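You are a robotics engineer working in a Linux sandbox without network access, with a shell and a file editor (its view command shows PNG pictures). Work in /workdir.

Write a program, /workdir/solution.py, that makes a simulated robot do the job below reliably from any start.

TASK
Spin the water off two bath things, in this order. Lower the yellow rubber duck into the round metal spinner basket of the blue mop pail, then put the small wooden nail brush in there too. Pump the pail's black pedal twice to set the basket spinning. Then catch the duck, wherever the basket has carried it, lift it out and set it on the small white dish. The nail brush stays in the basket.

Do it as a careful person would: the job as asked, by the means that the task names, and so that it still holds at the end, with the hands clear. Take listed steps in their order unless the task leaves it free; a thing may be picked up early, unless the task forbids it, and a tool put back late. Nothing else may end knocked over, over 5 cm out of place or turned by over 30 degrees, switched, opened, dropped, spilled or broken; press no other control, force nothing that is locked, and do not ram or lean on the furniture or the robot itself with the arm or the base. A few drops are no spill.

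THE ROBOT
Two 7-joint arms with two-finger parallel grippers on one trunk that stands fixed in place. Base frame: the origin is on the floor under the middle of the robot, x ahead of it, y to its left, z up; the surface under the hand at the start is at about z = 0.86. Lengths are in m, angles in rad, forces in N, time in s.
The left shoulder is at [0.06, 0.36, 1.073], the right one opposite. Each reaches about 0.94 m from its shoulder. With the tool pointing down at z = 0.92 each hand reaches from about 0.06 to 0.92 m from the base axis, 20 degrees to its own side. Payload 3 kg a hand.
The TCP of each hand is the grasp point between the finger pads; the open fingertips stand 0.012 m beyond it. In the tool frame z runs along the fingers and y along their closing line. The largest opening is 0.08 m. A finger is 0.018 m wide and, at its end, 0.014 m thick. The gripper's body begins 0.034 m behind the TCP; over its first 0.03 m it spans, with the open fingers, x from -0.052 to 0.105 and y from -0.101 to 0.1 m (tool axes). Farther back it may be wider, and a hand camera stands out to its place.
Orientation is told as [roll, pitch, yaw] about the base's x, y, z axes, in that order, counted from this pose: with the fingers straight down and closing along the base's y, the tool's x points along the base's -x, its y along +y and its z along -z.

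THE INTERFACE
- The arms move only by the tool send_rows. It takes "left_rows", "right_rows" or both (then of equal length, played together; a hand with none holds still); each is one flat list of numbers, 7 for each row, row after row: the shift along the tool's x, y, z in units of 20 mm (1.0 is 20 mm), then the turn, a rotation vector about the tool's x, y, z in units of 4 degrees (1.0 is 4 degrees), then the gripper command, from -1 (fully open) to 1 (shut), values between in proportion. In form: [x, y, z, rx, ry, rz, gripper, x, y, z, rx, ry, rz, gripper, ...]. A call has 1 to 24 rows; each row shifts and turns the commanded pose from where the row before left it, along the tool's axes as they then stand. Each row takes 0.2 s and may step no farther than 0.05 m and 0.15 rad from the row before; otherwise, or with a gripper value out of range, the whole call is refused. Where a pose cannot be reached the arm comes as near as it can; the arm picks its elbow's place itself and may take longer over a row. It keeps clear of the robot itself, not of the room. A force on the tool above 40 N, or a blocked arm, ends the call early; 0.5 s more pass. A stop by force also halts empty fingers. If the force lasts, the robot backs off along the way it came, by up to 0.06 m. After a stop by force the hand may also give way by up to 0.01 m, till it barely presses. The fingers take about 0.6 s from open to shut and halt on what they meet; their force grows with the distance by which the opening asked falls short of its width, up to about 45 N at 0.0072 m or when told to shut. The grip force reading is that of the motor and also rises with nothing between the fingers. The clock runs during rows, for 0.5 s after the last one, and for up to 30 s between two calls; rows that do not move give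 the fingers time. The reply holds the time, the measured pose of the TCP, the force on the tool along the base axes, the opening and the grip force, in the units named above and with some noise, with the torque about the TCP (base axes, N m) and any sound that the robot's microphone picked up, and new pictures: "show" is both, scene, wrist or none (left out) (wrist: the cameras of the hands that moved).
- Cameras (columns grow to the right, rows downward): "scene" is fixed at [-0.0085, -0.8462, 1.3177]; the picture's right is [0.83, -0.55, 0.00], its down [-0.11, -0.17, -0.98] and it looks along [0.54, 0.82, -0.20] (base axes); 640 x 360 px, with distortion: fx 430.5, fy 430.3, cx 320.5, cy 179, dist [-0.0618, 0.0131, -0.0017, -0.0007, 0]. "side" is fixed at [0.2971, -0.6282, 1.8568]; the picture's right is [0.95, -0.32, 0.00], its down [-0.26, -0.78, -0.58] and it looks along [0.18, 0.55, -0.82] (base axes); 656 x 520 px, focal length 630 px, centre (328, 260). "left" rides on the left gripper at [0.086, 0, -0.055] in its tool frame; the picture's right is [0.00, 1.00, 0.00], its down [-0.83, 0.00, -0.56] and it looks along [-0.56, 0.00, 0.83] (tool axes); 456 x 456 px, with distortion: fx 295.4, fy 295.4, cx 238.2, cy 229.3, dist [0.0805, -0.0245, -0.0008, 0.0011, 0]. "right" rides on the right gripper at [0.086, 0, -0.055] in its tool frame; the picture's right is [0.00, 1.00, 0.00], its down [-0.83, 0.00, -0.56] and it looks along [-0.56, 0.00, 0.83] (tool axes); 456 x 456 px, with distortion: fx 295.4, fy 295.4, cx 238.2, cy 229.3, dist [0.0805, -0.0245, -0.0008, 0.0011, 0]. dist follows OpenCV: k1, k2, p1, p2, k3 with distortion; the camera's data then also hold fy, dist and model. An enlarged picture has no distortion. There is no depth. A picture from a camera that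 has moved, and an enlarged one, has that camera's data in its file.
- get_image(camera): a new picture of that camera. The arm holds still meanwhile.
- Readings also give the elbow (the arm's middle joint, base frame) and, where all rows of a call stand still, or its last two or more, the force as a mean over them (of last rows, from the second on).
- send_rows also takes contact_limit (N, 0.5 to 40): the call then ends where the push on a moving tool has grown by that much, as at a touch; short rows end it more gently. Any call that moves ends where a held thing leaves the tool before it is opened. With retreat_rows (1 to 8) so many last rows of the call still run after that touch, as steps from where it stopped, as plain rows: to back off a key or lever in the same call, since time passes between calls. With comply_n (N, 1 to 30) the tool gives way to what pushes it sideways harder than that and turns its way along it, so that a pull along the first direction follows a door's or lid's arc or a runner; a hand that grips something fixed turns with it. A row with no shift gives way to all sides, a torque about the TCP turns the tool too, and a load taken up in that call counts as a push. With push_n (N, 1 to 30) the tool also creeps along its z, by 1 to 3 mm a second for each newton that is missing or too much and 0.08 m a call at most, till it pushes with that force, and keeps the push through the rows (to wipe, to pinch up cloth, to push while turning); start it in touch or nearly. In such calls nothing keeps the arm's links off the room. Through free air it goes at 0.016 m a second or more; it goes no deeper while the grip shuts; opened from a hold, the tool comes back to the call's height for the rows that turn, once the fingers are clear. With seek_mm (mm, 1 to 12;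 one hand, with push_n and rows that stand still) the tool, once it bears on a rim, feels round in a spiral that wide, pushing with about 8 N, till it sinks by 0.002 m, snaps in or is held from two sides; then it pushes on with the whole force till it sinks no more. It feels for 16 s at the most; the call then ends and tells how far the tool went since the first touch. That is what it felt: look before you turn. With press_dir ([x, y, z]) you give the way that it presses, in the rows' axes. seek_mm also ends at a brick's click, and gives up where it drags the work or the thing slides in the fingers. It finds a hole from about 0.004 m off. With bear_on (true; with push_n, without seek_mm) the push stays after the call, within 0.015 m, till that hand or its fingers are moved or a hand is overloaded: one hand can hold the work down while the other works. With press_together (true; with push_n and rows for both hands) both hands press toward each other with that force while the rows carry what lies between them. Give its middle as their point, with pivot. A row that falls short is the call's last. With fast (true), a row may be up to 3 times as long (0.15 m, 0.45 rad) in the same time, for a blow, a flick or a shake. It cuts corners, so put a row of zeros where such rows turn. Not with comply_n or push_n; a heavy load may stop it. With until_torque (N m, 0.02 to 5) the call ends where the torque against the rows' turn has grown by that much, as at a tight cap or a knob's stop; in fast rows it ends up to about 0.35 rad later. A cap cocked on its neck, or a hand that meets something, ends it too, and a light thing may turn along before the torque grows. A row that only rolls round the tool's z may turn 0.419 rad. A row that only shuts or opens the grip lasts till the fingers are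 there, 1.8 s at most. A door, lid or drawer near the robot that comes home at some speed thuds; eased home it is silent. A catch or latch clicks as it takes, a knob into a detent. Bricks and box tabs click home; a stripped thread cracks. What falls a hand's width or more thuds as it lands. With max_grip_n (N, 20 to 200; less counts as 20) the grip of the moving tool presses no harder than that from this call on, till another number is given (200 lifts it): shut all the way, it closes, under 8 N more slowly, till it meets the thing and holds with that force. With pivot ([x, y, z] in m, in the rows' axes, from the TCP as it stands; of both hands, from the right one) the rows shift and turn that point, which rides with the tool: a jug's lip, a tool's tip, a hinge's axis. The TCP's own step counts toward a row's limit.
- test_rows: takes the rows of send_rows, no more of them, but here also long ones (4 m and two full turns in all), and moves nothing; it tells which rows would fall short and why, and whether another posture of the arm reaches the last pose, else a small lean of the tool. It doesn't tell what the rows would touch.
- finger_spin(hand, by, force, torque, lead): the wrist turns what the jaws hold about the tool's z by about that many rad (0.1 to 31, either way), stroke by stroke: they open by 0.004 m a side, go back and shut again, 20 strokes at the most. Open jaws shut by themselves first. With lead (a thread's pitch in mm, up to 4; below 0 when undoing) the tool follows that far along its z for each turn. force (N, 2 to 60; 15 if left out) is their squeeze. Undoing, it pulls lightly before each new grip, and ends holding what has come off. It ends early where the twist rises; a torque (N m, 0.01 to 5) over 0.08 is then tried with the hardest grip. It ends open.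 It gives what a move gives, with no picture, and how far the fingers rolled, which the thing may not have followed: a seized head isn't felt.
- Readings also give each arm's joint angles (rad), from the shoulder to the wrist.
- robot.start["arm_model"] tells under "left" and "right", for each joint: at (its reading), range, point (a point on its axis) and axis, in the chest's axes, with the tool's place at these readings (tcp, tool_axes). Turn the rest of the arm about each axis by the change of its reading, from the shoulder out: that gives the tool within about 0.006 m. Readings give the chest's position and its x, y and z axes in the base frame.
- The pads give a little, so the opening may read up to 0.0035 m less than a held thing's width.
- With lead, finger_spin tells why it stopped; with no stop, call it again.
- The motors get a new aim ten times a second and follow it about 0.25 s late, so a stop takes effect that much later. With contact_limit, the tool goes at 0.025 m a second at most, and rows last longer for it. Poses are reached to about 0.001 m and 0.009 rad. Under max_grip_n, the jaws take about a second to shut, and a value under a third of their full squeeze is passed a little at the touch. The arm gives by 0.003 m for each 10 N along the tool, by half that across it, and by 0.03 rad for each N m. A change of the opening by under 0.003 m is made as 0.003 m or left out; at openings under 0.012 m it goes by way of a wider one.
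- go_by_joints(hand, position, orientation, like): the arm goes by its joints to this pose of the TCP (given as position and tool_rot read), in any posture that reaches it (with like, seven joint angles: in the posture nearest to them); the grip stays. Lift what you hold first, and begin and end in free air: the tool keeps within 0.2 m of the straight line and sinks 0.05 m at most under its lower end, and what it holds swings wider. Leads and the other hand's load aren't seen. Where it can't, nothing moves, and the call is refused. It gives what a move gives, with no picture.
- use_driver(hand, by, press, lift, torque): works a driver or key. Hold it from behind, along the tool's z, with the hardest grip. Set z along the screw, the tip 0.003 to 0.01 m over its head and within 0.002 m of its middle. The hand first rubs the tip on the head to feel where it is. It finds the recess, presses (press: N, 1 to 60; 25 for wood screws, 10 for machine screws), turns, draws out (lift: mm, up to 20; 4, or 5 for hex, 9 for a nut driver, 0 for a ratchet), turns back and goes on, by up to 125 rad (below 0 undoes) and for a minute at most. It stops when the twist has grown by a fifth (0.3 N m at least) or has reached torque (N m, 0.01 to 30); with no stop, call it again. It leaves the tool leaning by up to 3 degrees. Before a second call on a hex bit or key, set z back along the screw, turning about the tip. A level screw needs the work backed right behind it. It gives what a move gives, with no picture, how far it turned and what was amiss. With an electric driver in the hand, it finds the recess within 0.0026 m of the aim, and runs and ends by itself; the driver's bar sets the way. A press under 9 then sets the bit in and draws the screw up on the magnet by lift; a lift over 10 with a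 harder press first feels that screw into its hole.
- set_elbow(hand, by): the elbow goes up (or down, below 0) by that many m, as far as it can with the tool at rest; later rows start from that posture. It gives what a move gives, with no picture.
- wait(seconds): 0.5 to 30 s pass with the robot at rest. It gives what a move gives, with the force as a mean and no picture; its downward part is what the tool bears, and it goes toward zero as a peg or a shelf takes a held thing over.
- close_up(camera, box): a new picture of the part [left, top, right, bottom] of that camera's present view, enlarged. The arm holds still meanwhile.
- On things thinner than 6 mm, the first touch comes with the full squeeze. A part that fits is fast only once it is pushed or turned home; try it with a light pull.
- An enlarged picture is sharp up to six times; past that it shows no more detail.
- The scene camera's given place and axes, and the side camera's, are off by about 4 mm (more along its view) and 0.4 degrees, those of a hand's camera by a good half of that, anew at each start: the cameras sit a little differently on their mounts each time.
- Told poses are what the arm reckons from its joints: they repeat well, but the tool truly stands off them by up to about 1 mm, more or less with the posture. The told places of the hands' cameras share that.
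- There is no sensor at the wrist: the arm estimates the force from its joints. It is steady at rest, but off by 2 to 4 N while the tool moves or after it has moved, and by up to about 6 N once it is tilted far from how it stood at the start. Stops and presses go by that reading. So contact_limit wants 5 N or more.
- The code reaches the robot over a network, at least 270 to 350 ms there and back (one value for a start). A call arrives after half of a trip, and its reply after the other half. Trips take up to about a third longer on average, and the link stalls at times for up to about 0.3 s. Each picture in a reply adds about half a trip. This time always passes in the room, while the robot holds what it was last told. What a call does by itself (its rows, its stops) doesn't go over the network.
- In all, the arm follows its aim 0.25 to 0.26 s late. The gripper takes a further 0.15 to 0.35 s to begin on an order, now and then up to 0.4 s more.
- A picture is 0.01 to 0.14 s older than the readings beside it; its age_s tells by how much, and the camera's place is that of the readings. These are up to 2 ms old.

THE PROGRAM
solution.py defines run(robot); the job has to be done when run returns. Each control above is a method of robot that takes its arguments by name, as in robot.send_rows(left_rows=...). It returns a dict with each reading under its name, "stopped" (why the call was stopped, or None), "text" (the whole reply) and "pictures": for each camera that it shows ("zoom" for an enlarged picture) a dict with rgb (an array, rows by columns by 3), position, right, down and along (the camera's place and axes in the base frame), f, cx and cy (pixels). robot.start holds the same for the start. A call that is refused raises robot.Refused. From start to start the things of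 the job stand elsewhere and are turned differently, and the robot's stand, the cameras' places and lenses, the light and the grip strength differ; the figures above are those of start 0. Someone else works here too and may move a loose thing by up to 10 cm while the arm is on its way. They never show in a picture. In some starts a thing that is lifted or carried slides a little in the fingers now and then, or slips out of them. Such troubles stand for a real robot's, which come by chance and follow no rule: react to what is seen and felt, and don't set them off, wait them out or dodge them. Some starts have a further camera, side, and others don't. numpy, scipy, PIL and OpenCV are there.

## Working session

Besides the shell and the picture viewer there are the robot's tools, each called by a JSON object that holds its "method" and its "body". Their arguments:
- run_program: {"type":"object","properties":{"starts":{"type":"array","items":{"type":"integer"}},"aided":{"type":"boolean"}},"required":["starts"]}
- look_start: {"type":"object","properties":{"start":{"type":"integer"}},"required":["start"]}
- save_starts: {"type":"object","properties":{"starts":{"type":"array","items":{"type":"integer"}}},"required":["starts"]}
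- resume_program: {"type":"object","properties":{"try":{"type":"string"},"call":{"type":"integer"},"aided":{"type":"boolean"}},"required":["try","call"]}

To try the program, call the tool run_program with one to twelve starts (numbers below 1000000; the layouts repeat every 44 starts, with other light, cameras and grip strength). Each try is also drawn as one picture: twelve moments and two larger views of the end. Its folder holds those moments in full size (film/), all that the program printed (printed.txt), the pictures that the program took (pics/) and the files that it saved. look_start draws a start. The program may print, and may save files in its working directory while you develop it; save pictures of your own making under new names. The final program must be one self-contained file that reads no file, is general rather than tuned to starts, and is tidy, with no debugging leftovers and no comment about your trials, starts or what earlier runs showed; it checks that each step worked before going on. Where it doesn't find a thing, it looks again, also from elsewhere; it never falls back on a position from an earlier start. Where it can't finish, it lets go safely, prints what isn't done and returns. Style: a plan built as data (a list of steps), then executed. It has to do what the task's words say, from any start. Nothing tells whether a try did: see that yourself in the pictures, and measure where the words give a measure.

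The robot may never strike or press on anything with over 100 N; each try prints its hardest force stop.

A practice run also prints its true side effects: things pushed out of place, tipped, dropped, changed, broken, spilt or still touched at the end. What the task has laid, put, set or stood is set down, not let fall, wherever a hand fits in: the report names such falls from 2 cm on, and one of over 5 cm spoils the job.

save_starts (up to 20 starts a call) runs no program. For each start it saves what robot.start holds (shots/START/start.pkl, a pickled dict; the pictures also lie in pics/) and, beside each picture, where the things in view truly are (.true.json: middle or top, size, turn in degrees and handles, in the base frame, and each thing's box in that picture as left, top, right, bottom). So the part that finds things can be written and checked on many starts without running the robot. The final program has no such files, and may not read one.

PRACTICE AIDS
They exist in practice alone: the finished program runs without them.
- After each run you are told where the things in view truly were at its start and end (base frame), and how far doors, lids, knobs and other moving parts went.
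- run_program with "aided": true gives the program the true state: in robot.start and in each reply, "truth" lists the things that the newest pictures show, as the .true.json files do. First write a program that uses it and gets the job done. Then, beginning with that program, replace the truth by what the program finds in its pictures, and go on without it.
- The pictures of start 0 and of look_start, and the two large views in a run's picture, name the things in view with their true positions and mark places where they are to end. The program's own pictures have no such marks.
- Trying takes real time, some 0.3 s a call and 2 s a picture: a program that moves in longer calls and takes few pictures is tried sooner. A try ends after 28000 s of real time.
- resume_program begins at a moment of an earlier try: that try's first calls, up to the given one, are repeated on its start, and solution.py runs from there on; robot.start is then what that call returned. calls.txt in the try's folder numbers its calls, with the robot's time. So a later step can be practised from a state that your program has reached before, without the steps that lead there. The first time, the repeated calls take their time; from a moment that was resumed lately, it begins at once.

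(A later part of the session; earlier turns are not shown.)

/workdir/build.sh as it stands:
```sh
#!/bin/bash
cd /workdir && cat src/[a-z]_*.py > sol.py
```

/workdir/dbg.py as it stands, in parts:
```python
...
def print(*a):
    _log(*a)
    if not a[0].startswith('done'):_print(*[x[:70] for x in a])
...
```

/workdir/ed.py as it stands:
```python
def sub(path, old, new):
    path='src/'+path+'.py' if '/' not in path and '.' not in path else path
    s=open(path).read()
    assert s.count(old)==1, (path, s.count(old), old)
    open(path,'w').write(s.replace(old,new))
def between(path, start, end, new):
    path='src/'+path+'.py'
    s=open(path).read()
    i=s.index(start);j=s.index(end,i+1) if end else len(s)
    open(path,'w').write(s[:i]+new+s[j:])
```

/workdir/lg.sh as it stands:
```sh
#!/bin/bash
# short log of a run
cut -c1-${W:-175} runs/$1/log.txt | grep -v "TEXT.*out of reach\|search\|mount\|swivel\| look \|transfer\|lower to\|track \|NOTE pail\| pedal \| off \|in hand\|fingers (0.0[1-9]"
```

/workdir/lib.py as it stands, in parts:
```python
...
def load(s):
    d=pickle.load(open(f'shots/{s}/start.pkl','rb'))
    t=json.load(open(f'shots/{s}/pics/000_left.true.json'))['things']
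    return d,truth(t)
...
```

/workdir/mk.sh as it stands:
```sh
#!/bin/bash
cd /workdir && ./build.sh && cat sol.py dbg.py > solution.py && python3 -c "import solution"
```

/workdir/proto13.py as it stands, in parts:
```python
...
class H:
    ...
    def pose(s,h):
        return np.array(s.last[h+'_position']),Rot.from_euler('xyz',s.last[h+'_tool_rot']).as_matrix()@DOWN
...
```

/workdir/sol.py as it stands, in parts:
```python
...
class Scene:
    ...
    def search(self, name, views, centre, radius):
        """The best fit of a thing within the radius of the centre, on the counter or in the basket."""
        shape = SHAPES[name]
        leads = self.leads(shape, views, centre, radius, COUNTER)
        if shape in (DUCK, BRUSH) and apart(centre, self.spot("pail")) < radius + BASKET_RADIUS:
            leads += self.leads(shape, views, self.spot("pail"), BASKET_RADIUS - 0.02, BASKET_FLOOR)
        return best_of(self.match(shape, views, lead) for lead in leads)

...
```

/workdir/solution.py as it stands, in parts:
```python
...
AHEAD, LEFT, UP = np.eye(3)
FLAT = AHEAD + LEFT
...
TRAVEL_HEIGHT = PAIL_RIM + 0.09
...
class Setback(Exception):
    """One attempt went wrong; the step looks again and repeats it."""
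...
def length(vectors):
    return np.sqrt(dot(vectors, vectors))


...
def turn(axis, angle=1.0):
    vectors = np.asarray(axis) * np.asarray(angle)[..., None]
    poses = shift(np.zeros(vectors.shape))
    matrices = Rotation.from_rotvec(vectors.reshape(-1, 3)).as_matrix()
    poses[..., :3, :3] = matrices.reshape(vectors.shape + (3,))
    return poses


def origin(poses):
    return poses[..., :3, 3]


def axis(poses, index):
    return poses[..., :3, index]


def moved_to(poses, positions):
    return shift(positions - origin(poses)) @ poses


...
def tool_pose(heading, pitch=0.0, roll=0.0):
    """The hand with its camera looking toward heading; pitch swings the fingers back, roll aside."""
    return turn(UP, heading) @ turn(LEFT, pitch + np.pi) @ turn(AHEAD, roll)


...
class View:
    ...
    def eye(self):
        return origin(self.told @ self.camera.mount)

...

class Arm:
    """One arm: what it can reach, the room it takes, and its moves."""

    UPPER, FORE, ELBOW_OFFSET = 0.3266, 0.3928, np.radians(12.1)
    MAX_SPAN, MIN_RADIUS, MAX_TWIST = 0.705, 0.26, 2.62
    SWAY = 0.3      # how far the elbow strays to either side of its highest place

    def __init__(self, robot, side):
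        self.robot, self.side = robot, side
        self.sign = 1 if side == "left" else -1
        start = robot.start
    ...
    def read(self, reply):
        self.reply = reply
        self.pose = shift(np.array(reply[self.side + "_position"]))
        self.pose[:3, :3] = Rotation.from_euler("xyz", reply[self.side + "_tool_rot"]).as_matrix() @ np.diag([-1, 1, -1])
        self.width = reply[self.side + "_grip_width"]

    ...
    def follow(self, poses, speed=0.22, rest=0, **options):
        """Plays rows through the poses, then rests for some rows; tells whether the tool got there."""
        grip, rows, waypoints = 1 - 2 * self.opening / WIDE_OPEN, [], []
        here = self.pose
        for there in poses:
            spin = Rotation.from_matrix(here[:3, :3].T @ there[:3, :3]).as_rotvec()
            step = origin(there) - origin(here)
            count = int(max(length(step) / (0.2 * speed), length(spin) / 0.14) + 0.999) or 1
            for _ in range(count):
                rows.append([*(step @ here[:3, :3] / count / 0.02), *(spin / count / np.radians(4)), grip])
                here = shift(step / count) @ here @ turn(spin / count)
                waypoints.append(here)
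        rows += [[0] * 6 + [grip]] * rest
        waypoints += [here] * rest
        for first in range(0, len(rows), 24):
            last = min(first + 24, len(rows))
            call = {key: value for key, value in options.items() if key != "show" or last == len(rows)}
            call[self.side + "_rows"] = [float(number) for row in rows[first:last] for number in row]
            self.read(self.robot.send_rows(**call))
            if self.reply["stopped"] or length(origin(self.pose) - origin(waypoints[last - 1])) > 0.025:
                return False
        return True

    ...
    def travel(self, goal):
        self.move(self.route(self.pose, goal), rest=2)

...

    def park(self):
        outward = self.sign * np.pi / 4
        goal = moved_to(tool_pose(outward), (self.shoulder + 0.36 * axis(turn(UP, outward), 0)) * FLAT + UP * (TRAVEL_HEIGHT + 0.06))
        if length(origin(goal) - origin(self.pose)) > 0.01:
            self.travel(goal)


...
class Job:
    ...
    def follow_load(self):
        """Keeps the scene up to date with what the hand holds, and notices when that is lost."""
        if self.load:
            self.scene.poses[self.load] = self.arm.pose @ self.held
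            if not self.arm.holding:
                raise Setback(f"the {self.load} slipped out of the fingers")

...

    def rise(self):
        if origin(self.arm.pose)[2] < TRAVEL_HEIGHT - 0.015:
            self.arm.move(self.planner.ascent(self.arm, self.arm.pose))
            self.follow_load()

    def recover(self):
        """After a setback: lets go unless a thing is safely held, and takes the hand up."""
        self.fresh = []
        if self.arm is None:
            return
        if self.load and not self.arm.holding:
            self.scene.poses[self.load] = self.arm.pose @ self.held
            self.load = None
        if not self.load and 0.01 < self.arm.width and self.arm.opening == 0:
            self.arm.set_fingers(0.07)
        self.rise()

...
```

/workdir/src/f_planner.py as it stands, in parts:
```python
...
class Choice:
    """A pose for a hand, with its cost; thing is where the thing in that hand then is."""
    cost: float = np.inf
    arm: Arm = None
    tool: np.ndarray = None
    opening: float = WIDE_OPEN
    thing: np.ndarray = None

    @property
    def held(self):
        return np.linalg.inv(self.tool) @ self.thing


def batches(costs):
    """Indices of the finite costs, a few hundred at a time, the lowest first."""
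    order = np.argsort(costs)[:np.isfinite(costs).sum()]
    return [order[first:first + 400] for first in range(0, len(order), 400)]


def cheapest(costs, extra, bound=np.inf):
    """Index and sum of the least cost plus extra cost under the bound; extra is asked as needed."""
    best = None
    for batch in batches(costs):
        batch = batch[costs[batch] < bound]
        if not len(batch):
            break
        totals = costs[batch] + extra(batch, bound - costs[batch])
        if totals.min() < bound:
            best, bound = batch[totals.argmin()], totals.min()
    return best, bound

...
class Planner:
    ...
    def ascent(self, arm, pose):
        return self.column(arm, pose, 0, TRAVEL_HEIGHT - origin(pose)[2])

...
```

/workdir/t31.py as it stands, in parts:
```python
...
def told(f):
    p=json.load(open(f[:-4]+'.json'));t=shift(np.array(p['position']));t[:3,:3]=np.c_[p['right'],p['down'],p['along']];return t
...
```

```bash
cd /workdir; grep -c leant runs/040_*/log.txt; cut -c1-260 runs/040_start1/log.txt | grep -v "search\|mount\|transfer" | tail -60
```

```text
runs/040_start1/log.txt:0
runs/040_start24/log.txt:0
 251.3 #62   swivel 98 left [-1.025, -1.723, 1.559, 2.606, 2.162, 1.229, -3.641] [-1.3, -0.7, -1.2]
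 251.3 #62  in hand 0.53 duck (0.586 0.173 0.928) yaw -90 up 0.30 ERR -0.2 0.0 0.1 yaw 2 tilt 73 held [ 0.0285 -0.0197  0.0486]
 251.3 #62  setting left c1.3 (0.531 0.158 0.906) head 165 lean 0.75 span 0.32 tw -2.5 op 0.063 aside left thing [0.06  0.362 0.03 ]
 251.3 #62  haul 4:d0.15,r0.36,z0.95 0.0s
 253.0 #63   TEXT left hand out of reach, approached as far as the arm can: row 2 (row 2: joint 2, 7 at its end (1 is at the shoulder); short by 0.002 m and 0.105 rad)
 253.0 #63   off left [2.1 0.6 7.4] 0.321 span 0.319 tw -2.62 [-1.023, -1.723, 1.543, 2.608, 2.147, 1.227, -3.639] [-2.2, -0.3, -1.7]
 253.0 #63   swivel 98 left [-1.023, -1.723, 1.543, 2.608, 2.147, 1.227, -3.639] [-2.2, -0.3, -1.7]
 254.1 #64   TEXT left hand out of reach, approached as far as the arm can: row 1
 255.1 #65   TEXT left hand out of reach, approached as far as the arm can: row 1 (row 1: joint 2, 7 at its end (1 is at the shoulder); short by 0.011 m and 0.105 rad)
 255.1 #65   off left [ 2.1  1.7 32.4] 0.321 span 0.319 tw -2.51 [-1.023, -1.723, 1.543, 2.608, 2.147, 1.227, -3.639] [-1.9, -0.2, -1.7]
 255.1 #65   swivel 98 left [-1.023, -1.723, 1.543, 2.608, 2.147, 1.227, -3.639] [-1.9, -0.2, -1.7]
 257.6 #66   swivel 82 left [-1.138, -1.421, 0.983, 2.391, 1.536, 1.346, -3.599] [-1.5, -0.9, -1.2]
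 257.6 #66  setting left c0.9 (0.541 0.156 0.916) head -45 lean 0.60 span 0.43 tw -1.4 op 0.063 aside left thing [-0.074 -0.279  0.   ]
 257.6 #66  haul 38:d0.17,r0.27,z0.96 9:d0.16,r0.36,z0.96 0.1s
 267.2 #68   swivel 83 left [-1.037, -1.412, 1.588, 2.32, 1.621, 0.867, -0.281] [-0.1, -0.9, -1.1]
 270.0 #69   swivel 67 left [-1.175, -1.162, 1.475, 2.506, 1.876, 1.194, -1.496] [-2.0, -0.6, -0.5]
 270.0 #69  in hand 0.47 duck (0.530 0.142 0.904) yaw 47 up 1.00 ERR -0.3 0.7 -0.1 yaw 1 tilt 1 held [ 0.0297 -0.0188  0.0487]
 270.0 #69  setting left c0.8 (0.527 0.189 0.917) head -0 lean 0.60 span 0.39 tw -0.1 op 0.063 aside left thing [-0.073 -0.249  0.   ]
 270.0 #69  haul 9:d0.15,r0.39,z0.96 0.0s
 273.3 #70   swivel 77 left [-1.025, -1.342, 1.546, 2.564, 1.747, 0.864, -0.592] [-0.7, 0.1, -1.9]
 276.7 #71   TEXT left hand out of reach, approached as far as the arm can: row 1
 278.6 #72   swivel 19 left [-1.241, -0.281, 1.642, 2.721, -0.098, -0.15, 0.586] [-1.1, -0.2, -0.1]
 278.6 #72  lower to 0.020 left 0.0000
 280.7 #73  lower to -0.001 left 0.0010
 282.9 #74  fingers (0.0631,) 0.0633 0.1
 287.0 #76  look [0.53 0.17 0.88] left c0.3 (0.504 0.169 1.190) head -0 lean 0.12 span 0.54 tw 1.2 op 0.080
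 289.6 #77  look [0.53 0.17 0.88] left c0.4 (0.524 0.146 1.190) head 75 lean 0.12 span 0.53 tw 2.5 op 0.080
 294.5 #78 NOTE duck (0.531 0.170 0.860) yaw 90 up 1.00 ERR -0.3 1.3 -0.5 yaw -1 tilt 0 score 0.62 edge 0 0.149
 294.5 #78 NOTE duck (0.531 0.170 0.860) yaw 90 up 1.00 ERR -0.3 1.3 -0.5 yaw -1 tilt 0 score 0.62 edge 0 0.149
 304.7 #80   TEXT left hand out of reach, approached as far as the arm can: row 1
 313.8 #81  lower to 0.070 left -0.0000
 313.8 #81  track 0.63 duck (0.530 0.170 0.860) yaw 91 up 1.00 ERR -1.3 1.1 -0.5 yaw 0 tilt 0
 317.8 #82  lower to 0.000 left -0.0002
 317.8 #82  track 0.43 duck (0.529 0.171 0.860) yaw 91 up 1.00 ERR -1.8 1.9 -0.5 yaw -0 tilt 0
 320.8 #83  fingers (0.0,) 0.0471 22.0
 322.8 #84  in hand 0.52 duck (0.530 0.171 0.884) yaw 90 up 1.00 ERR 0.4 1.3 -0.1 yaw -1 tilt 1 held [ 0.0304 -0.019   0.0483]
 322.8 #84  setting left c2.0 (0.498 0.107 0.905) head 150 lean 0.75 span 0.31 tw -2.4 op 0.063 aside left thing [0.027 0.294 0.03 ]
 322.8 #84  haul 31:d0.12,r0.31,z0.95 0.0s
 331.2 #86  in hand 0.57 duck (0.555 0.101 0.934) yaw -118 up 0.22 ERR -0.5 0.9 -1.2 yaw 1 tilt 77 held [ 0.029  -0.0199  0.0483]
 331.2 #86  setting left c1.5 (0.499 0.106 0.906) head 150 lean 0.75 span 0.31 tw -2.4 op 0.063 aside left thing [0.027 0.295 0.03 ]
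 331.2 #86  haul 2:d0.12,r0.31,z0.95 0.0s
 334.8 #88   TEXT left hand out of reach, approached as far as the arm can: row 1
 336.8 #89  lower to 0.020 left -0.0002
 339.5 #90  lower to -0.001 left 0.0006
 341.7 #91  fingers (0.0631,) 0.0633 0.2
 348.8 #93   TEXT left hand out of reach, approached as far as the arm can: row 8 (row 8: joint 5, 6 at its end (1 is at the shoulder); short by 0.02 m and 0.0 rad)
 348.8 #93   off left [  0.4  -1.5 -20. ] 0.003 span 0.356 tw -2.45 [0.031, -0.194, 0.342, 2.016, -2.855, -0.578, -0.311] [-1.5, -1.2, -0.9]
 348.8 #93  look [0.53 0.11 0.88] left c0.1 (0.555 0.104 1.190) head 165 lean 0.12 span 0.54 tw -2.1 op 0.080
 350.3 #94   TEXT left hand out of reach, approached as far as the arm can: row 1 (row 1: joint 5, 6 at its end (1 is at the shoulder); short by 0.011 m and 0.105 rad)
 350.3 #94   off left [-58.3  24.5 -20.9] 0.685 span 0.544 tw -2.12 [0.037, -0.197, 0.333, 2.025, -2.841, -0.565, -0.325] [-2.0, -1.3, 0.0]
 350.3 #94  look [0.52 0.11 0.88] left c0.3 (0.530 0.139 1.190) head -105 lean 0.12 span 0.54 tw -0.5 op 0.080
 352.6 #95   TEXT left hand out of reach, approached as far as the arm can: row 1 (row 1: joint 5, 6 at its end (1 is at the shoulder); short by 0.003 m and 0.105 rad)
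 352.6 #95   off left [-32.2 -10.2 -21.9] 1.888 span 0.544 tw -0.54 [0.024, -0.197, 0.347, 2.023, -2.854, -0.565, -0.293] [-2.5, -0.9, 0.4]
 352.6 #95 NOTE duck (0.549 0.099 0.894) yaw -122 up 0.00 ERR -1.2 0.7 0.0 yaw 1 tilt 90 score 0.55 edge 0 0.149
 356.8 #96   TEXT left hand out of reach, approached as far as the arm can: row 1 (row 1: joint 5, 6 at its end (1 is at the shoulder); short by 0.002 m and 0.087 rad)
 356.8 #96   off left [ 10.3 -13.4 -22.7] 2.363 span 0.508 tw -0.05 [0.014, -0.194, 0.361, 2.021, -2.859, -0.569, -0.255] [-1.7, -1.8, 0.5]
 357.8 #97   TEXT left hand out of reach, approached as far as the arm can: row 1 (row 1: joint 5, 6 at its end (1 is at the shoulder); short by 0.02 m and 0.0 rad)
 357.8 #97   off left [  0.1  -1.6 -19.7] 0.000 span 0.356 tw -2.39 [0.01, -0.195, 0.363, 2.012, -2.861, -0.578, -0.251] [-0.8, -1.1, 0.0]
 359.0 #98   TEXT left hand out of reach, approached as far as the arm can: row 2 (row 2: joint 5, 6 at its end (1 is at the shoulder); short by 0.01 m and 0.07 rad)
 359.0 #98   off left [ 178.6 -476.3  -80. ] 2.049 span 0.470 tw 0.79 [0.086, -0.216, 0.276, 2.042, -2.861, -0.571, -0.201] [-1.4, -0.8, -0.3]
```

```bash
cd /workdir && W=175 ./lg.sh 040_start24 | tail -75
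```

```text
  29.4 #7 NOTE brush (0.501 0.065 0.877) yaw -13 up 1.00 ERR 0.5 0.1 0.0 yaw 1 tilt 0 score 0.75 edge 0 0.160
  38.9 #9 NOTE dish (0.431 0.477 0.860) yaw -1 up 1.00 ERR 0.5 -1.0 score 0.56 edge 0 0.150
  52.8 #11 NOTE duck (0.444 0.160 0.860) yaw 109 up 1.00 ERR 0.1 -0.5 -0.5 yaw -0 tilt 0 score 0.63 edge 0 0.150
 101.4 #21  fingers (0.0,) 0.0472 18.1
 103.7 #22  setting right c3.1 (0.397 0.290 0.900) head -150 lean 0.90 span 0.58 tw 0.2 op 0.063 aside right thing [-0.044  0.485  0.033]
 103.7 #22  haul 28:d0.07,r0.45,z0.94 0.0s
 111.8 #24  setting right c2.8 (0.397 0.291 0.901) head -150 lean 0.90 span 0.58 tw 0.2 op 0.063 aside right thing [-0.044  0.485  0.033]
 111.8 #24  haul 2:d0.07,r0.45,z0.95 0.0s
 133.8 #33 NOTE duck (0.434 0.329 0.894) yaw -65 up 0.00 ERR -0.7 -0.8 0.0 yaw 0 tilt 90 score 0.69 edge 0 0.140
 133.8 #33 NOTE duck (0.434 0.329 0.894) yaw -65 up 0.00 ERR -0.7 -0.8 0.0 yaw 0 tilt 90 score 0.69 edge 0 0.140
 133.8 #33 NOTE duck (0.434 0.329 0.894) yaw -65 up 0.00 ERR -0.7 -0.8 0.0 yaw 0 tilt 90 score 0.69 edge 0 0.140
 133.8 #33 MOVE ('duck', 'dish') right c1.3 (0.392 0.288 0.897) head -155 lean 0.60 span 0.57 tw 1.0 op 0.077 aside left held [ 0.044 -0.019  0.034] 2.9s
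right: the duck is no longer where it was; trying again
 175.0 #40 NOTE duck (0.447 0.258 0.904) yaw -41 up -0.46 ERR -1.6 -1.7 0.7 yaw 5 tilt 119 score 0.68 edge 0 0.140
 175.0 #40 MOVE ('duck', 'dish') left c4.6 (0.428 0.207 0.885) head -116 lean 0.62 span 0.32 tw 0.1 op 0.064 aside left held [ 0.055 -0.008  0.014] 2.5s
 212.8 #47  fingers (0.0,) 0.0472 17.8
 214.8 #48  setting left c7.0 (0.523 0.207 0.914) head -30 lean 0.66 span 0.39 tw -1.2 op 0.063 aside left thing [ 0.052 -0.264  0.015]
 214.8 #48  haul 16:d0.18,r0.36,z0.96 0.0s
 218.6 #49   STOP stopped in row 10 (left hand): the held thing left the tool; the commanded pose is now the measured one
right: the duck slipped out of the fingers; trying again
 242.2 #55 NOTE duck (0.474 0.324 0.860) yaw -22 up 1.00 ERR -0.2 -0.5 -0.5 yaw 2 tilt 0 score 0.63 edge 0 0.140
 242.2 #55 NOTE duck (0.474 0.324 0.860) yaw -22 up 1.00 ERR -0.2 -0.5 -0.5 yaw 2 tilt 0 score 0.63 edge 0 0.140
 277.9 #62  fingers (0.0,) 0.0474 17.8
 280.0 #63  setting right c2.5 (0.407 0.290 0.901) head -150 lean 0.90 span 0.58 tw 0.3 op 0.063 aside right thing [-0.016  0.458  0.034]
 280.0 #63  haul 2:d0.15,r0.46,z0.96 38:d0.07,r0.45,z0.95 1:d0.07,r0.45,z0.95 0.2s
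 292.9 #67  setting right c2.6 (0.406 0.285 0.906) head -150 lean 0.90 span 0.58 tw 0.2 op 0.062 aside right thing [-0.018  0.46   0.033]
 292.9 #67  haul 2:d0.07,r0.44,z0.95 0.0s
 318.4 #76 NOTE duck (0.430 0.324 0.904) yaw 151 up -0.46 ERR -1.2 -0.0 -5.3 yaw 8 tilt 92 score 0.48 edge 0 0.140
 330.2 #79   STOP stopped in row 1 (right hand): the force on the tool changed by as much as was asked; the commanded pose now l
 331.4 #80   STOP stopped in row 1 (right hand): the force on the tool changed by as much as was asked; the commanded pose now l
 346.0 #84 NOTE duck (0.431 0.327 0.904) yaw 152 up -0.46 ERR -0.8 1.0 -5.3 yaw 8 tilt 92 score 0.61 edge 0 0.140
 346.0 #84 NOTE duck (0.431 0.328 0.904) yaw 152 up -0.46 ERR -0.7 1.1 -5.3 yaw 8 tilt 92 score 0.61 edge 0 0.140
 346.0 #84 MOVE ('duck', 'dish') right c5.6 (0.390 0.291 0.885) head -133 lean 0.62 span 0.56 tw 1.4 op 0.064 aside left held [0.055 0.008 0.014] 2.2s
 382.6 #90  fingers (0.0,) 0.0472 17.8
 384.6 #91  setting right c6.7 (0.491 0.330 0.917) head 60 lean 0.66 span 0.64 tw -0.0 op 0.063 aside left thing [ 0.035 -0.178  0.015]
 384.6 #91  haul 25:d0.15,r0.48,z0.96 0.0s
 392.1 #93  setting right c20.9 (0.449 0.284 0.900) head 150 lean 0.15 span 0.67 tw 0.7 op 0.063 aside left thing [ 0.068 -0.223  0.035]
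 392.1 #93  haul 15:d0.11,r0.43,z0.95 0.0s
 402.1 #97   STOP stopped in row 2 (right hand): the force on the tool changed by as much as was asked; the commanded pose now l
 417.2 #102 NOTE duck (0.523 0.221 0.860) yaw 110 up 1.00 ERR -0.4 0.4 -0.5 yaw 1 tilt 0 score 0.66 edge 0 0.140
 417.2 #102 NOTE duck (0.523 0.221 0.860) yaw 110 up 1.00 ERR -0.4 0.4 -0.5 yaw 1 tilt 0 score 0.66 edge 0 0.140
 455.0 #109  fingers (0.0,) 0.0472 17.3
 457.3 #110  setting left c2.0 (0.477 0.207 0.902) head -165 lean 0.90 span 0.32 tw -2.5 op 0.063 aside left thing [0.05  0.384 0.034]
 457.3 #110  haul 27:d0.14,r0.36,z0.95 0.0s
 461.6 #111   STOP stopped in row 14 (left hand): the held thing left the tool; the commanded pose is now the measured one
 473.9 #115 NOTE duck (0.524 0.260 0.860) yaw 46 up 1.00 ERR 0.8 0.5 -0.5 yaw 1 tilt 0 score 0.63 edge 0 0.140
 497.9 #120  fingers (0.0,) 0.047 17.9
 500.0 #121  setting left c1.9 (0.507 0.538 0.903) head 180 lean 0.75 span 0.32 tw -2.1 op 0.063 aside left thing [0.079 0.714 0.029]
 500.0 #121  haul 26:d0.17,r0.69,z0.95 0.0s
 507.7 #123  setting left c1.3 (0.508 0.538 0.905) head 180 lean 0.75 span 0.32 tw -2.1 op 0.063 aside left thing [0.079 0.715 0.03 ]
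 507.7 #123  haul 2:d0.17,r0.69,z0.95 0.0s
 538.6 #133 NOTE duck (0.555 0.549 0.894) yaw -105 up 0.00 ERR -1.4 -0.5 0.0 yaw 1 tilt 90 score 0.60 edge 0 0.140
 549.8 #137   STOP stopped in row 1 (left hand): the force on the tool changed by as much as was asked; the commanded pose now li
 560.4 #140 NOTE duck (0.550 0.562 0.904) yaw -94 up -0.46 ERR -2.2 -0.2 0.7 yaw 4 tilt 117 score 0.56 edge 0 0.140
 560.4 #140 NOTE duck (0.550 0.562 0.904) yaw -94 up -0.46 ERR -2.2 -0.2 0.7 yaw 4 tilt 117 score 0.56 edge 0 0.140
 560.4 #140 MOVE ('duck', 'dish') left c3.5 (0.498 0.547 0.885) head -169 lean 0.62 span 0.36 tw -1.6 op 0.064 aside left held [ 0.055 -0.008  0.014] 1.7s
 589.1 #145  fingers (0.0,) 0.047 17.7
 591.1 #146  setting left c6.8 (0.519 0.611 0.915) head 75 lean 0.66 span 0.38 tw 0.6 op 0.063 aside left thing [0.089 0.094 0.015]
 591.1 #146  haul 36:d0.18,r0.76,z0.96 0.0s
 601.4 #148  setting left c6.9 (0.521 0.611 0.917) head 75 lean 0.66 span 0.38 tw 0.6 op 0.063 aside left thing [0.087 0.096 0.014]
 601.4 #148  haul 2:d0.18,r0.76,z0.96 0.0s
 609.9 #152   STOP stopped in row 2 (left hand): the force on the tool changed by as much as was asked; the commanded pose now li
 625.0 #157 NOTE duck (0.523 0.577 0.860) yaw 150 up 1.00 ERR 0.2 1.0 -0.5 yaw 1 tilt 0 score 0.62 edge 0 0.140
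```

```bash
cd /workdir && sed -n '/^ 133.8 #33 MOVE/,/^ 175.0/p' runs/040_start24/log.txt | cut -c1-200 | grep -v "search\|transfer" | head -20; echo; grep -H " off " runs/02[6-9]*/log.txt runs/03[0-3]*/log.txt | python3 -c "
import sys,re
for l in sys.stdin:
    m=re.search(r'\] (\d\.\d+) span',l)
    if m and float(m[1])>0.06:print(l[5:210].rstrip())
" | head -30; python3 -c "
import lib,numpy as np
d,t=lib.load(1);print(np.array(d['arm_model']['left']['range']).round(2).tolist(),np.array(d['arm_model']['right']['range']).round(2).tolist())"; sed -n '88,98p' runs/040_start1/calls.txt | cut -c1-150
```

```text
 133.8 #33 MOVE ('duck', 'dish') right c1.3 (0.392 0.288 0.897) head -155 lean 0.60 span 0.57 tw 1.0 op 0.077 aside left held [ 0.044 -0.019  0.034] 2.9s
 149.9 #35   TEXT right hand out of reach, approached as far as the arm can: row 1
 159.8 #36  lower to 0.070 left 0.0003
 159.8 #36  track 0.03 duck (0.453 0.319 0.894) yaw -65 up 0.00 ERR -16.1 69.9 6.0 yaw -20 tilt 112
right: the duck is no longer where it was; trying again
 162.3 #37  look [0.41 0.32 0.88] right c0.9 (0.335 0.297 1.190) head 15 lean 0.03 span 0.70 tw -1.7 op 0.080
 170.2 #39   mount [ 2.6 -1.2 -0.6] [ 0.9  0.6 -0.5] 15 3411 0.0s
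 170.2 #39  look [0.43 0.24 0.88] right c0.6 (0.411 0.256 1.190) head -45 lean 0.12 span 0.69 tw -2.6 op 0.080
 175.0 #40   mount [ 2.5 -1.2 -0.5] [ 0.9  0.9 -0.6] 21 5173 0.1s

026_start29/log.txt: 387.6 #108   off left [ 264.4 -255.2  215.6] 0.675 span 0.379 tw 1.30 [0.002, 0.08, -0.119, 1.667, 0.014, 1.395, 0.504] [1.4, -0.4, 0.5]
026_start35/log.txt: 263.4 #68   off left [  20.8  314.3 -100.3] 0.424 span 0.658 tw 0.14 [0.323, -0.22, 0.133, 2.295, 0.152, 0.955, -0.771] [-0.2, 0.1, -0.9]
027_start0/log.txt: 235.4 #55   off right [-12.1   8.8  -0.3] 0.298 span 0.583 tw -0.60 [0.909, 0.499, -0.202, 1.717, 0.176, 0.96, -0.574] [-0.3, 0.0, 0.2]
027_start0/log.txt: 411.6 #97   off left [-96.4  51.    0.1] 2.228 span 0.506 tw 2.15 [0.447, -0.042, 0.086, 2.515, 0.447, 0.59, -1.241] [-1.4, -0.1, -1.6]
027_start0/log.txt: 812.2 #216   off left [ -1.6  -2.2 -27.5] 0.072 span 0.732 tw -0.48 [0.965, 0.93, -0.028, 0.473, -0.15, 1.801, -1.182] [0.5, -2.0, -0.5]
028_start3/log.txt: 140.7 #31   off left [ 35.3 266.1 -37. ] 0.412 span 0.701 tw -2.22 [-0.255, 0.562, 0.836, 1.29, -0.464, 1.314, -2.806] [-1.1, 0.0, 1.7]
028_start3/log.txt: 426.7 #111   off right [ -0.6  12.7 126.4] 0.075 span 0.689 tw -1.19 [0.634, 0.822, 0.012, 0.89, -0.14, 1.08, 0.454] [0.1, 1.6, 1.0]
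030_start3/log.txt: 111.6 #23   off left [ 19.3 171.7  -0.3] 0.200 span 0.704 tw -2.22 [-0.293, 0.66, 1.129, 1.293, -0.728, 1.211, -2.695] [-0.6, 0.3, 0.3]
033_start77/log.txt: 112.0 #25   off left [26.2 24.7  0.6] 0.772 span 0.458 tw -0.21 [0.485, 0.129, 0.024, 2.203, -0.003, 0.808, -0.286] [0.1, 0.6, 2.2]
[[-2.86, 2.86], [-1.73, 1.73], [-2.86, 2.86], [0.1, 3.04], [-2.86, 2.86], [-0.58, 3.12], [-3.65, 2.08]] [[-2.86, 2.86], [-1.73, 1.73], [-2.86, 2.86], [0.1, 3.04], [-2.86, 2.86], [-0.58, 3.12], [-3.65, 2.08]]
88 334.8 s set_elbow
89 336.8 s send_rows
90 339.5 s send_rows
91 341.7 s send_rows
92 344.2 s send_rows
93 348.8 s send_rows
94 350.3 s send_rows
95 352.6 s send_rows
96 356.8 s send_rows
97 357.8 s send_rows
98 359.0 s send_rows
```

```bash
cd /workdir && cat > /tmp/e.py <<'E'
from ed import *
between('e_arm','    def park(self):',None,'''    @property
    def berth(self):
        """Where the hand waits while the other one works."""
        outward = self.sign * np.pi / 4
        spot = (self.shoulder + 0.36 * axis(turn(UP, outward), 0)) * FLAT + UP * (TRAVEL_HEIGHT + 0.06)
        return moved_to(tool_pose(outward), spot)

    def park(self):
        if length(origin(self.berth) - origin(self.pose)) > 0.01:
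            self.travel(self.berth)

    def untangle(self):
        """Rows can't bring back a wrist that has flipped over; a move by joints can."""
        roll, bend = self.reply[self.side + "_joint angles"][4:6]
        if abs(roll) > 2 or bend < 0.1:
            angles = Rotation.from_matrix(self.berth[:3, :3] @ FINGERS_DOWN).as_euler("xyz")
            self.read(self.robot.go_by_joints(
                hand=self.side, position=origin(self.berth).tolist(), orientation=angles.tolist(),
                like=list(self.robot.start[self.side + "_joint angles"])))


''')
sub('e_arm','''        self.pose[:3, :3] = Rotation.from_euler("xyz", reply[self.side + "_tool_rot"]).as_matrix() @ np.diag([-1, 1, -1])
''','''        told = Rotation.from_euler("xyz", reply[self.side + "_tool_rot"])
        self.pose[:3, :3] = told.as_matrix() @ FINGERS_DOWN
''')
sub('e_arm','''

class Arm:''','''FINGERS_DOWN = np.diag([-1, 1, -1])


class Arm:''')
sub('e_arm','''            if self.reply["stopped"] or length(origin(self.pose) - origin(waypoints[last - 1])) > 0.025:
                return False
''','''            miss = np.linalg.inv(self.pose) @ waypoints[last - 1]
            askew = Rotation.from_matrix(miss[:3, :3]).magnitude()
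            if self.reply["stopped"] or length(origin(miss)) > 0.025 or askew > 0.15:
                return False
''')
between('g_job','    def rise(self):','    def recover','''    def rise(self):
        if origin(self.arm.pose)[2] < TRAVEL_HEIGHT - 0.015:
            self.arm.follow(self.planner.ascent(self.arm, self.arm.pose))
            self.follow_load()
        if origin(self.arm.pose)[2] < TRAVEL_HEIGHT - 0.04:
            raise Setback(f"the {self.arm.side} arm was held up on its way up")
        self.arm.untangle()
        self.follow_load()

''')
E
python3 /tmp/e.py; sed -i 's/BERTH/DUCK_OFFSET/g' src/f_planner.py; grep -n "DUCK_OFFSET" src/*.py | cut -c1-120; ./mk.sh; cat >> solution.py <<'E'

def run(robot):
    import types
    st=dict(robot.start);print('K',str(list(st.keys())))
    print('J',str(st['left_joint angles']),str(st['left_position']))
    st.update({'arm_model':{s:{'point':[[0,0,0],[0.06,y,0]]} for s,y in(('left',.36),('right',-.36))},'chest position':np.array([0,0,1.073]),'chest axes':np.eye(3)})
    a=Arm(types.SimpleNamespace(start=st),'left');st['left_joint angles'],keep=[0.339, -0.077, 0.143, 1.429, 0.012, 1.787, 0.483],st['left_joint angles']
    a.reply=dict(st);a.reply['left_joint angles']=keep
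    a.robot=types.SimpleNamespace(start=st,go_by_joints=robot.go_by_joints,send_rows=robot.send_rows)
    a.untangle();print('J',str(a.reply['left_joint angles']),str(a.reply['left_position']),str(a.reply['stopped']),str(a.reply['t']))
    print('E',str((np.linalg.inv(a.pose)@a.berth).round(3).tolist()))
E
python3 -c "import solution"
```

```text
src/f_planner.py:6:DUCK_OFFSET = 0.049   # from the middle of the basket to the duck with its tail at the wall
src/f_planner.py:285:        for index, duck in enumerate(middle @ turn(UP, around(12) + np.pi) @ shift(-DUCK_OFFSET * A
src/f_planner.py:320:            costs += 200 * abs(apart(centres, goal) - DUCK_OFFSET) + askew + 6 * ramp(askew, 0.2, 0
```

{"method": "resume_program", "body": {"try": "040_start1", "call": 95}}

```text
start 1: the program ran to its end; ended at 358 s after 1 calls; force stops 0; side effects: none; picture: runs/041_start1/film.png
truly, at the start (base frame, m): rubber duck middle [0.441, 0.127, 0.898], turned 32.0 degrees; mop spinner basket top [0.53, -0.2, 0.978], turned 1.0 degrees; nail brush middle [0.568, 0.301, 0.877], turned 14.0 degrees; mop pail pedal middle [0.53, -0.417, 0.956], turned to -0.0 degrees (shut 0.0, open 42.0); tablet dish middle [0.604, 0.419, 0.867], turned -178.0 degrees; mop spinner basket middle [0.53, -0.2, 1.001], turned to 1.3 degrees (shut 0.0, open 360.0); spin mop pail middle [0.53, -0.21, 0.98], turned 0.0 degrees; toothbrush button middle [0.708, 0.17, 0.945], slid to -0.0 (shut 0.0, open 0.004); toothbrush button middle [0.708, 0.1, 0.945], slid to -0.0 (shut 0.0, open 0.004)
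truly, at the end (base frame, m): rubber duck middle [0.518, 0.118, 0.894], turned -123.0 degrees; mop spinner basket top [0.53, -0.2, 0.978], turned 1.0 degrees; nail brush middle [0.568, 0.301, 0.877], turned 14.0 degrees; mop pail pedal middle [0.53, -0.417, 0.956], turned to -0.0 degrees (shut 0.0, open 42.0); tablet dish middle [0.604, 0.419, 0.867], turned -178.0 degrees; cleaning tablet middle [0.48, 0.6, 0.863], turned -90.0 degrees; cleaning tablet middle [0.48, 0.54, 0.863], turned -90.0 degrees; water jug middle [0.555, 0.77, 0.93], turned 180.0 degrees
truly, parts that move: mop pail pedal turns from 0 (shut) to 42 (open) degrees: -0 at the start, -0 to -0 on the way, -0 at the end; mop spinner basket turns from 0 (shut) to 360 (open) degrees: 1.3 at the start, 1.3 to 1.3 on the way, 1.3 at the end; toothbrush button slides from 0 (shut) to 4 (open) mm: -0 at the start, -0 to -0 on the way, -0 at the end; brush washer switch slides from 0 (shut) to 14 (open) mm: 0 at the start, 0 to 0 on the way, 0 at the end; steriliser start button slides from 0 (shut) to 4 (open) mm: -0 at the start, -0 to -0 on the way, -0 at the end; ultrasonic start button slides from 0 (shut) to 4 (open) mm: -0 at the start, -0 to -0 on the way, -0 at the end; steriliser lid turns from 0 (shut) to 100 (open) degrees: -0 at the start, -0 to -0 on the way, -0 at the end; nail polish drawer slides from 0 (shut) to 370 (open) mm: 0 at the start, 0 to 0 on the way, 0 at the end
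K ['stopped', 'text', 't', 'left_position', 'left_tool_rot', 'left_conta
J [0.024, -0.197, 0.347, 2.023, -2.854, -0.565, -0.293] [0.4977, 0.1289, 1.1681]
J [0.124, -0.789, -0.579, 2.166, -0.401, 1.669, 0.435] [0.3149, 0.6147, 1.2503] None 357.7
E [[1.0, 0.001, -0.002, 0.0], [-0.001, 1.0, 0.0, 0.0], [0.002, 0.0, 1.0,
```

```bash
cd /workdir && ./mk.sh && python3 -c "import solution" && rm -rf src_041 && cp -r src src_041
```

```text
(no output)
```

{"method": "run_program", "body": {"starts": [86,21,29,35,9,17], "aided": true}}

```text
start 86: the program ran to its end; ended at 575 s after 145 calls; force stops 0; side effects: none; picture: runs/042_start86/film.png
truly, at the start (base frame, m): rubber duck middle [0.716, 0.118, 0.898], turned -159.0 degrees; mop spinner basket top [0.73, -0.15, 0.978], turned 1.0 degrees; nail brush middle [0.637, 0.33, 0.877], turned -53.0 degrees; mop pail pedal middle [0.73, -0.367, 0.956], turned to -0.0 degrees (shut 0.0, open 42.0); tablet dish middle [0.797, 0.366, 0.867], turned -78.0 degrees; mop spinner basket middle [0.73, -0.15, 1.001], turned to 1.3 degrees (shut 0.0, open 360.0); spin mop pail middle [0.73, -0.16, 0.98], turned 0.0 degrees
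truly, at the end (base frame, m): rubber duck middle [0.798, 0.367, 0.902], turned -162.0 degrees; mop spinner basket top [0.729, -0.151, 0.978], turned -93.0 degrees; nail brush middle [0.683, -0.157, 0.995], turned 175.0 degrees; mop pail pedal middle [0.73, -0.367, 0.956], turned to -0.0 degrees (shut 0.0, open 42.0); tablet dish middle [0.797, 0.366, 0.867], turned -78.0 degrees
truly, parts that move: mop pail pedal turns from 0 (shut) to 42 (open) degrees: -0 at the start, -0 to 42 on the way, -0 at the end; mop spinner basket turns from 0 (shut) to 360 (open) degrees: 1.3 at the start, 1.2 to 1891.5 on the way, 1891.5 at the end; toothbrush button slides from 0 (shut) to 4 (open) mm: -0 at the start, -0 to -0 on the way, -0 at the end; steriliser start button slides from 0 (shut) to 4 (open) mm: -0 at the start, -0 to -0 on the way, -0 at the end; steriliser lid turns from 0 (shut) to 100 (open) degrees: -0 at the start, -0 to -0 on the way, -0 at the end; nail polish drawer slides from 0 (shut) to 370 (open) mm: 0 at the start, 0 to 0 on the way, 0 at the end; brush washer switch slides from 0 (shut) to 14 (open) mm: 0 at the start, 0 to 0 on the way, 0 at the end; battery drawer slides from 0 (shut) to 370 (open) mm: 0 at the start, 0 to 0 on the way, 0 at the end
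put the brush into the basket: the brush slipped out of the fingers; t

start 21: the program ran to its end; ended at 379 s after 91 calls; force stops 0; side effects: none; picture: runs/042_start21/film.png
truly, at the start (base frame, m): rubber duck middle [0.433, 0.313, 0.898], turned -9.0 degrees; mop spinner basket top [0.43, -0.1, 0.978], turned 1.0 degrees; nail brush middle [0.361, 0.131, 0.877], turned -86.0 degrees; mop pail pedal middle [0.43, -0.317, 0.956], turned to -0.0 degrees (shut 0.0, open 42.0); tablet dish middle [0.469, 0.453, 0.867], turned 155.0 degrees; mop spinner basket middle [0.43, -0.1, 1.001], turned to 1.3 degrees (shut 0.0, open 360.0); toothbrush button middle [0.608, 0.27, 0.945], slid to -0.0 (shut 0.0, open 0.004); toothbrush button middle [0.608, 0.2, 0.945], slid to -0.0 (shut 0.0, open 0.004); electric toothbrush middle [0.625, 0.27, 0.966], turned -90.0 degrees; electric toothbrush middle [0.625, 0.2, 0.966], turned -90.0 degrees; spin mop pail middle [0.43, -0.11, 0.98], turned 0.0 degrees; steriliser start button middle [0.716, 0.375, 0.923], slid to -0.0 (shut 0.0, open 0.004)
truly, at the end (base frame, m): rubber duck middle [0.467, 0.452, 0.902], turned 72.0 degrees; mop spinner basket top [0.429, -0.101, 0.978], turned -141.0 degrees; nail brush middle [0.416, -0.104, 0.995], turned 89.0 degrees; mop pail pedal middle [0.431, -0.317, 0.956], turned to -0.0 degrees (shut 0.0, open 42.0); tablet dish middle [0.469, 0.453, 0.867], turned 155.0 degrees; cleaning tablet middle [0.38, 0.64, 0.863], turned -90.0 degrees; small jug middle [0.448, -0.743, 0.908], turned -150.0 degrees; cleaning tablet middle [0.38, 0.7, 0.863], turned -90.0 degrees; monday lid middle [0.415, -0.812, 0.88], turned to -0.0 degrees (shut 0.0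, open 110.0); water jug middle [0.455, 0.87, 0.93], turned 180.0 degrees; tuesday lid middle [0.415, -0.848, 0.88], turned to -0.0 degrees (shut 0.0, open 110.0)
truly, parts that move: mop pail pedal turns from 0 (shut) to 42 (open) degrees: -0 at the start, -0 to 40.4 on the way, -0 at the end; mop spinner basket turns from 0 (shut) to 360 (open) degrees: 1.3 at the start, 1 to 1612.6 on the way, 1612.6 at the end; toothbrush button slides from 0 (shut) to 4 (open) mm: -0 at the start, -0 to -0 on the way, -0 at the end; steriliser start button slides from 0 (shut) to 4 (open) mm: -0 at the start, -0 to -0 on the way, -0 at the end; monday lid turns from 0 (shut) to 110 (open) degrees: -0 at the start, -0 to -0 on the way, -0 at the end; tuesday lid turns from 0 (shut) to 110 (open) degrees: -0 at the start, -0 to -0 on the way, -0 at the end; brush washer switch slides from 0 (shut) to 14 (open) mm: 0 at the start, 0 to 0 on the way, 0 at the end; nail polish drawer slides from 0 (shut) to 370 (open) mm: 0 at the start, 0 to 0 on the way, 0 at the end

start 29: the program ran to its end; ended at 566 s after 141 calls; force stops 0; side effects: none; picture: runs/042_start29/film.png
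truly, at the start (base frame, m): rubber duck middle [0.443, 0.528, 0.898], turned -3.0 degrees; mop spinner basket top [0.622, 0.41, 0.978], turned 46.0 degrees; nail brush middle [0.213, 0.716, 0.877], turned 21.0 degrees; mop pail pedal middle [0.776, 0.257, 0.956], turned to -0.0 degrees (shut 0.0, open 42.0); tablet dish middle [0.12, 0.839, 0.867], turned 18.0 degrees; mop spinner basket middle [0.622, 0.41, 1.001], turned to 1.3 degrees (shut 0.0, open 360.0)
truly, at the end (base frame, m): rubber duck middle [0.123, 0.838, 0.902], turned 1.0 degrees; mop spinner basket top [0.622, 0.41, 0.978], turned -36.0 degrees; nail brush middle [0.626, 0.357, 0.995], turned 74.0 degrees; mop pail pedal middle [0.775, 0.257, 0.956], turned to -0.0 degrees (shut 0.0, open 42.0); tablet dish middle [0.12, 0.839, 0.867], turned 18.0 degrees; electric toothbrush middle [0.499, 0.81, 0.966], turned -45.0 degrees; wax disc middle [0.212, -0.75, 0.866], turned -45.0 degrees; electric toothbrush middle [0.548, 0.76, 0.966], turned -45.0 degrees; mop spinner basket middle [0.622, 0.41, 1.001], turned to 3878.7 degrees (shut 0.0, open 360.0); wax disc middle [0.166, -0.795, 0.866], turned -45.0 degrees
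truly, parts that move: mop pail pedal turns from 0 (shut) to 42 (open) degrees: -0 at the start, -0 to 42 on the way, -0 at the end; mop spinner basket turns from 0 (shut) to 360 (open) degrees: 1.3 at the start, 0.7 to 3878.7 on the way, 3878.7 at the end; brush washer switch slides from 0 (shut) to 14 (open) mm: 0 at the start, 0 to 0 on the way, 0 at the end; polish mixer cup turns from 0 (shut) to 360 (open) degrees: -0 at the start, -0 to -0 on the way, -0 at the end; toothbrush button slides from 0 (shut) to 4 (open) mm: -0 at the start, -0 to -0 on the way, -0 at the end; nail polish drawer slides from 0 (shut) to 370 (open) mm: 0 at the start, 0 to 0 on the way, 0 at the end; steriliser start button slides from 0 (shut) to 4 (open) mm: -0 at the start, -0 to -0 on the way, -0 at the end; charger contact bridge turns from 0 (shut) to 115 (open) degrees: 115 at the start, 115 to 115 on the way, 115 at the end
lower the duck into the basket: the duck is no longer where it was; tr
put the brush into the basket: the brush slipped out of the fingers; t
put the brush into the basket: the brush slipped out of the fingers; t
put the brush into the basket: the brush is no longer where it was; tr

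start 35: the program ran to its end; ended at 444 s after 112 calls; force stops 0; side effects: none; picture: runs/042_start35/film.png
truly, at the start (base frame, m): rubber duck middle [0.552, 0.06, 0.898], turned -54.0 degrees; mop spinner basket top [0.48, -0.15, 0.978], turned 1.0 degrees; nail brush middle [0.399, 0.121, 0.877], turned -106.0 degrees; mop pail pedal middle [0.48, -0.367, 0.956], turned to -0.0 degrees (shut 0.0, open 42.0); tablet dish middle [0.447, 0.342, 0.867], turned -99.0 degrees; mop spinner basket middle [0.48, -0.15, 1.001], turned to 1.3 degrees (shut 0.0, open 360.0); spin mop pail middle [0.48, -0.16, 0.98], turned 0.0 degrees
truly, at the end (base frame, m): rubber duck middle [0.449, 0.341, 0.902], turned -104.0 degrees; mop spinner basket top [0.479, -0.15, 0.978], turned -79.0 degrees; nail brush middle [0.416, -0.191, 0.995], turned 122.0 degrees; mop pail pedal middle [0.481, -0.367, 0.956], turned to -0.0 degrees (shut 0.0, open 42.0); tablet dish middle [0.447, 0.342, 0.867], turned -99.0 degrees; cleaning tablet middle [0.43, 0.59, 0.863], turned -90.0 degrees; cleaning tablet middle [0.43, 0.65, 0.863], turned -90.0 degrees; small jug middle [0.498, -0.793, 0.908], turned -150.0 degrees; water jug middle [0.505, 0.82, 0.93], turned 180.0 degrees
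truly, parts that move: mop pail pedal turns from 0 (shut) to 42 (open) degrees: -0 at the start, -0 to 40.9 on the way, -0 at the end; mop spinner basket turns from 0 (shut) to 360 (open) degrees: 1.3 at the start, 1.1 to 1450.4 on the way, 1450.4 at the end; brush washer switch slides from 0 (shut) to 14 (open) mm: 0 at the start, 0 to 0 on the way, 0 at the end; toothbrush button slides from 0 (shut) to 4 (open) mm: -0 at the start, -0 to -0 on the way, -0 at the end; steriliser start button slides from 0 (shut) to 4 (open) mm: -0 at the start, -0 to -0 on the way, -0 at the end; charger contact bridge turns from 0 (shut) to 115 (open) degrees: 115 at the start, 115 to 115 on the way, 115 at the end; nail polish drawer slides from 0 (shut) to 370 (open) mm: 0 at the start, 0 to 0 on the way, 0 at the end; brush washer disc turns from 0 (shut) to 360 (open) degrees: -0 at the start, -0 to -0 on the way, -0 at the end

start 9: the program ran to its end; ended at 489 s after 122 calls; force stops 0; side effects: none; picture: runs/042_start9/film.png
truly, at the start (base frame, m): rubber duck middle [0.784, 0.109, 0.898], turned 158.0 degrees; mop spinner basket top [0.73, -0.15, 0.978], turned 1.0 degrees; nail brush middle [0.718, 0.34, 0.877], turned 10.0 degrees; mop pail pedal middle [0.73, -0.367, 0.956], turned to -0.0 degrees (shut 0.0, open 42.0); tablet dish middle [0.716, 0.484, 0.867], turned -62.0 degrees; mop spinner basket middle [0.73, -0.15, 1.001], turned to 1.3 degrees (shut 0.0, open 360.0)
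truly, at the end (base frame, m): rubber duck middle [0.717, 0.483, 0.902], turned -137.0 degrees; nail brush middle [0.738, -0.101, 0.995], turned 85.0 degrees; mop pail pedal middle [0.73, -0.367, 0.956], turned to -0.0 degrees (shut 0.0, open 42.0); tablet dish middle [0.716, 0.484, 0.867], turned -62.0 degrees
truly, parts that move: mop pail pedal turns from 0 (shut) to 42 (open) degrees: -0 at the start, -0 to 41.8 on the way, -0 at the end; mop spinner basket turns from 0 (shut) to 360 (open) degrees: 1.3 at the start, 1 to 3913.1 on the way, 3912.7 at the end; toothbrush button slides from 0 (shut) to 4 (open) mm: -0 at the start, -0 to -0 on the way, -0 at the end; steriliser start button slides from 0 (shut) to 4 (open) mm: -0 at the start, -0 to -0 on the way, -0 at the end; ultrasonic start button slides from 0 (shut) to 4 (open) mm: -0 at the start, -0 to -0 on the way, -0 at the end; mop spinner basket turns from 0 (shut) to 360 (open) degrees: 1.3 at the start, 0.9 to 3913.1 on the way, 3912.7 at the end; charger contact bridge turns from 0 (shut) to 115 (open) degrees: 115 at the start, 115 to 115 on the way, 115 at the end; nail polish drawer slides from 0 (shut) to 370 (open) mm: 0 at the start, 0 to 0 on the way, 0 at the end

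start 17: the program ran to its end; ended at 378 s after 92 calls; force stops 0; side effects: none; picture: runs/042_start17/film.png
truly, at the start (base frame, m): rubber duck middle [0.496, 0.663, 0.898], turned -140.0 degrees; mop spinner basket top [0.587, 0.445, 0.978], turned 46.0 degrees; nail brush middle [0.294, 0.656, 0.877], turned 83.0 degrees; mop pail pedal middle [0.74, 0.292, 0.956], turned to -0.0 degrees (shut 0.0, open 42.0); tablet dish middle [0.185, 0.764, 0.867], turned -91.0 degrees; mop spinner basket middle [0.587, 0.445, 1.001], turned to 1.3 degrees (shut 0.0, open 360.0); spin mop pail middle [0.594, 0.439, 0.98], turned 45.0 degrees
truly, at the end (base frame, m): rubber duck middle [0.188, 0.767, 0.902], turned 3.0 degrees; mop spinner basket top [0.586, 0.445, 0.978], turned -31.0 degrees; nail brush middle [0.572, 0.372, 0.995], turned -13.0 degrees; mop pail pedal middle [0.74, 0.292, 0.956], turned to -0.0 degrees (shut 0.0, open 42.0); tablet dish middle [0.185, 0.764, 0.867], turned -91.0 degrees; mop spinner basket middle [0.586, 0.445, 1.001], turned to 3883.9 degrees (shut 0.0, open 360.0); electric toothbrush middle [0.513, 0.795, 0.966], turned -45.0 degrees; wax disc middle [0.177, -0.714, 0.866], turned -45.0 degrees; electric toothbrush middle [0.463, 0.845, 0.966], turned -45.0 degrees; wax warmer lid middle [0.268, -0.947, 0.969], turned to -0.0 degrees (shut 0.0, open 100.0); wax warmer dial middle [0.22, -0.86, 0.898], turned to 0.0 degrees (shut 0.0, open 140.0); wax disc middle [0.131, -0.76, 0.866], turned -45.0 degrees
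truly, parts that move: mop pail pedal turns from 0 (shut) to 42 (open) degrees: -0 at the start, -0 to 39.4 on the way, -0 at the end; mop spinner basket turns from 0 (shut) to 360 (open) degrees: 1.3 at the start, 0.9 to 2350.1 on the way, 2350.1 at the end; wax warmer lid turns from 0 (shut) to 100 (open) degrees: -0 at the start, -0 to -0 on the way, -0 at the end; wax warmer dial turns from 0 (shut) to 140 (open) degrees: 0 at the start, 0 to 0 on the way, 0 at the end; brush washer switch slides from 0 (shut) to 14 (open) mm: 0 at the start, 0 to 0 on the way, 0 at the end; steriliser start button slides from 0 (shut) to 4 (open) mm: -0 at the start, -0 to -0 on the way, -0 at the end; toothbrush button slides from 0 (shut) to 4 (open) mm: -0 at the start, -0 to -0 on the way, -0 at the end; charger contact bridge turns from 0 (shut) to 115 (open) degrees: 115 at the start, 115 to 115 on the way, 115 at the end
lower the duck into the basket: the duck is no longer where it was; tr
```

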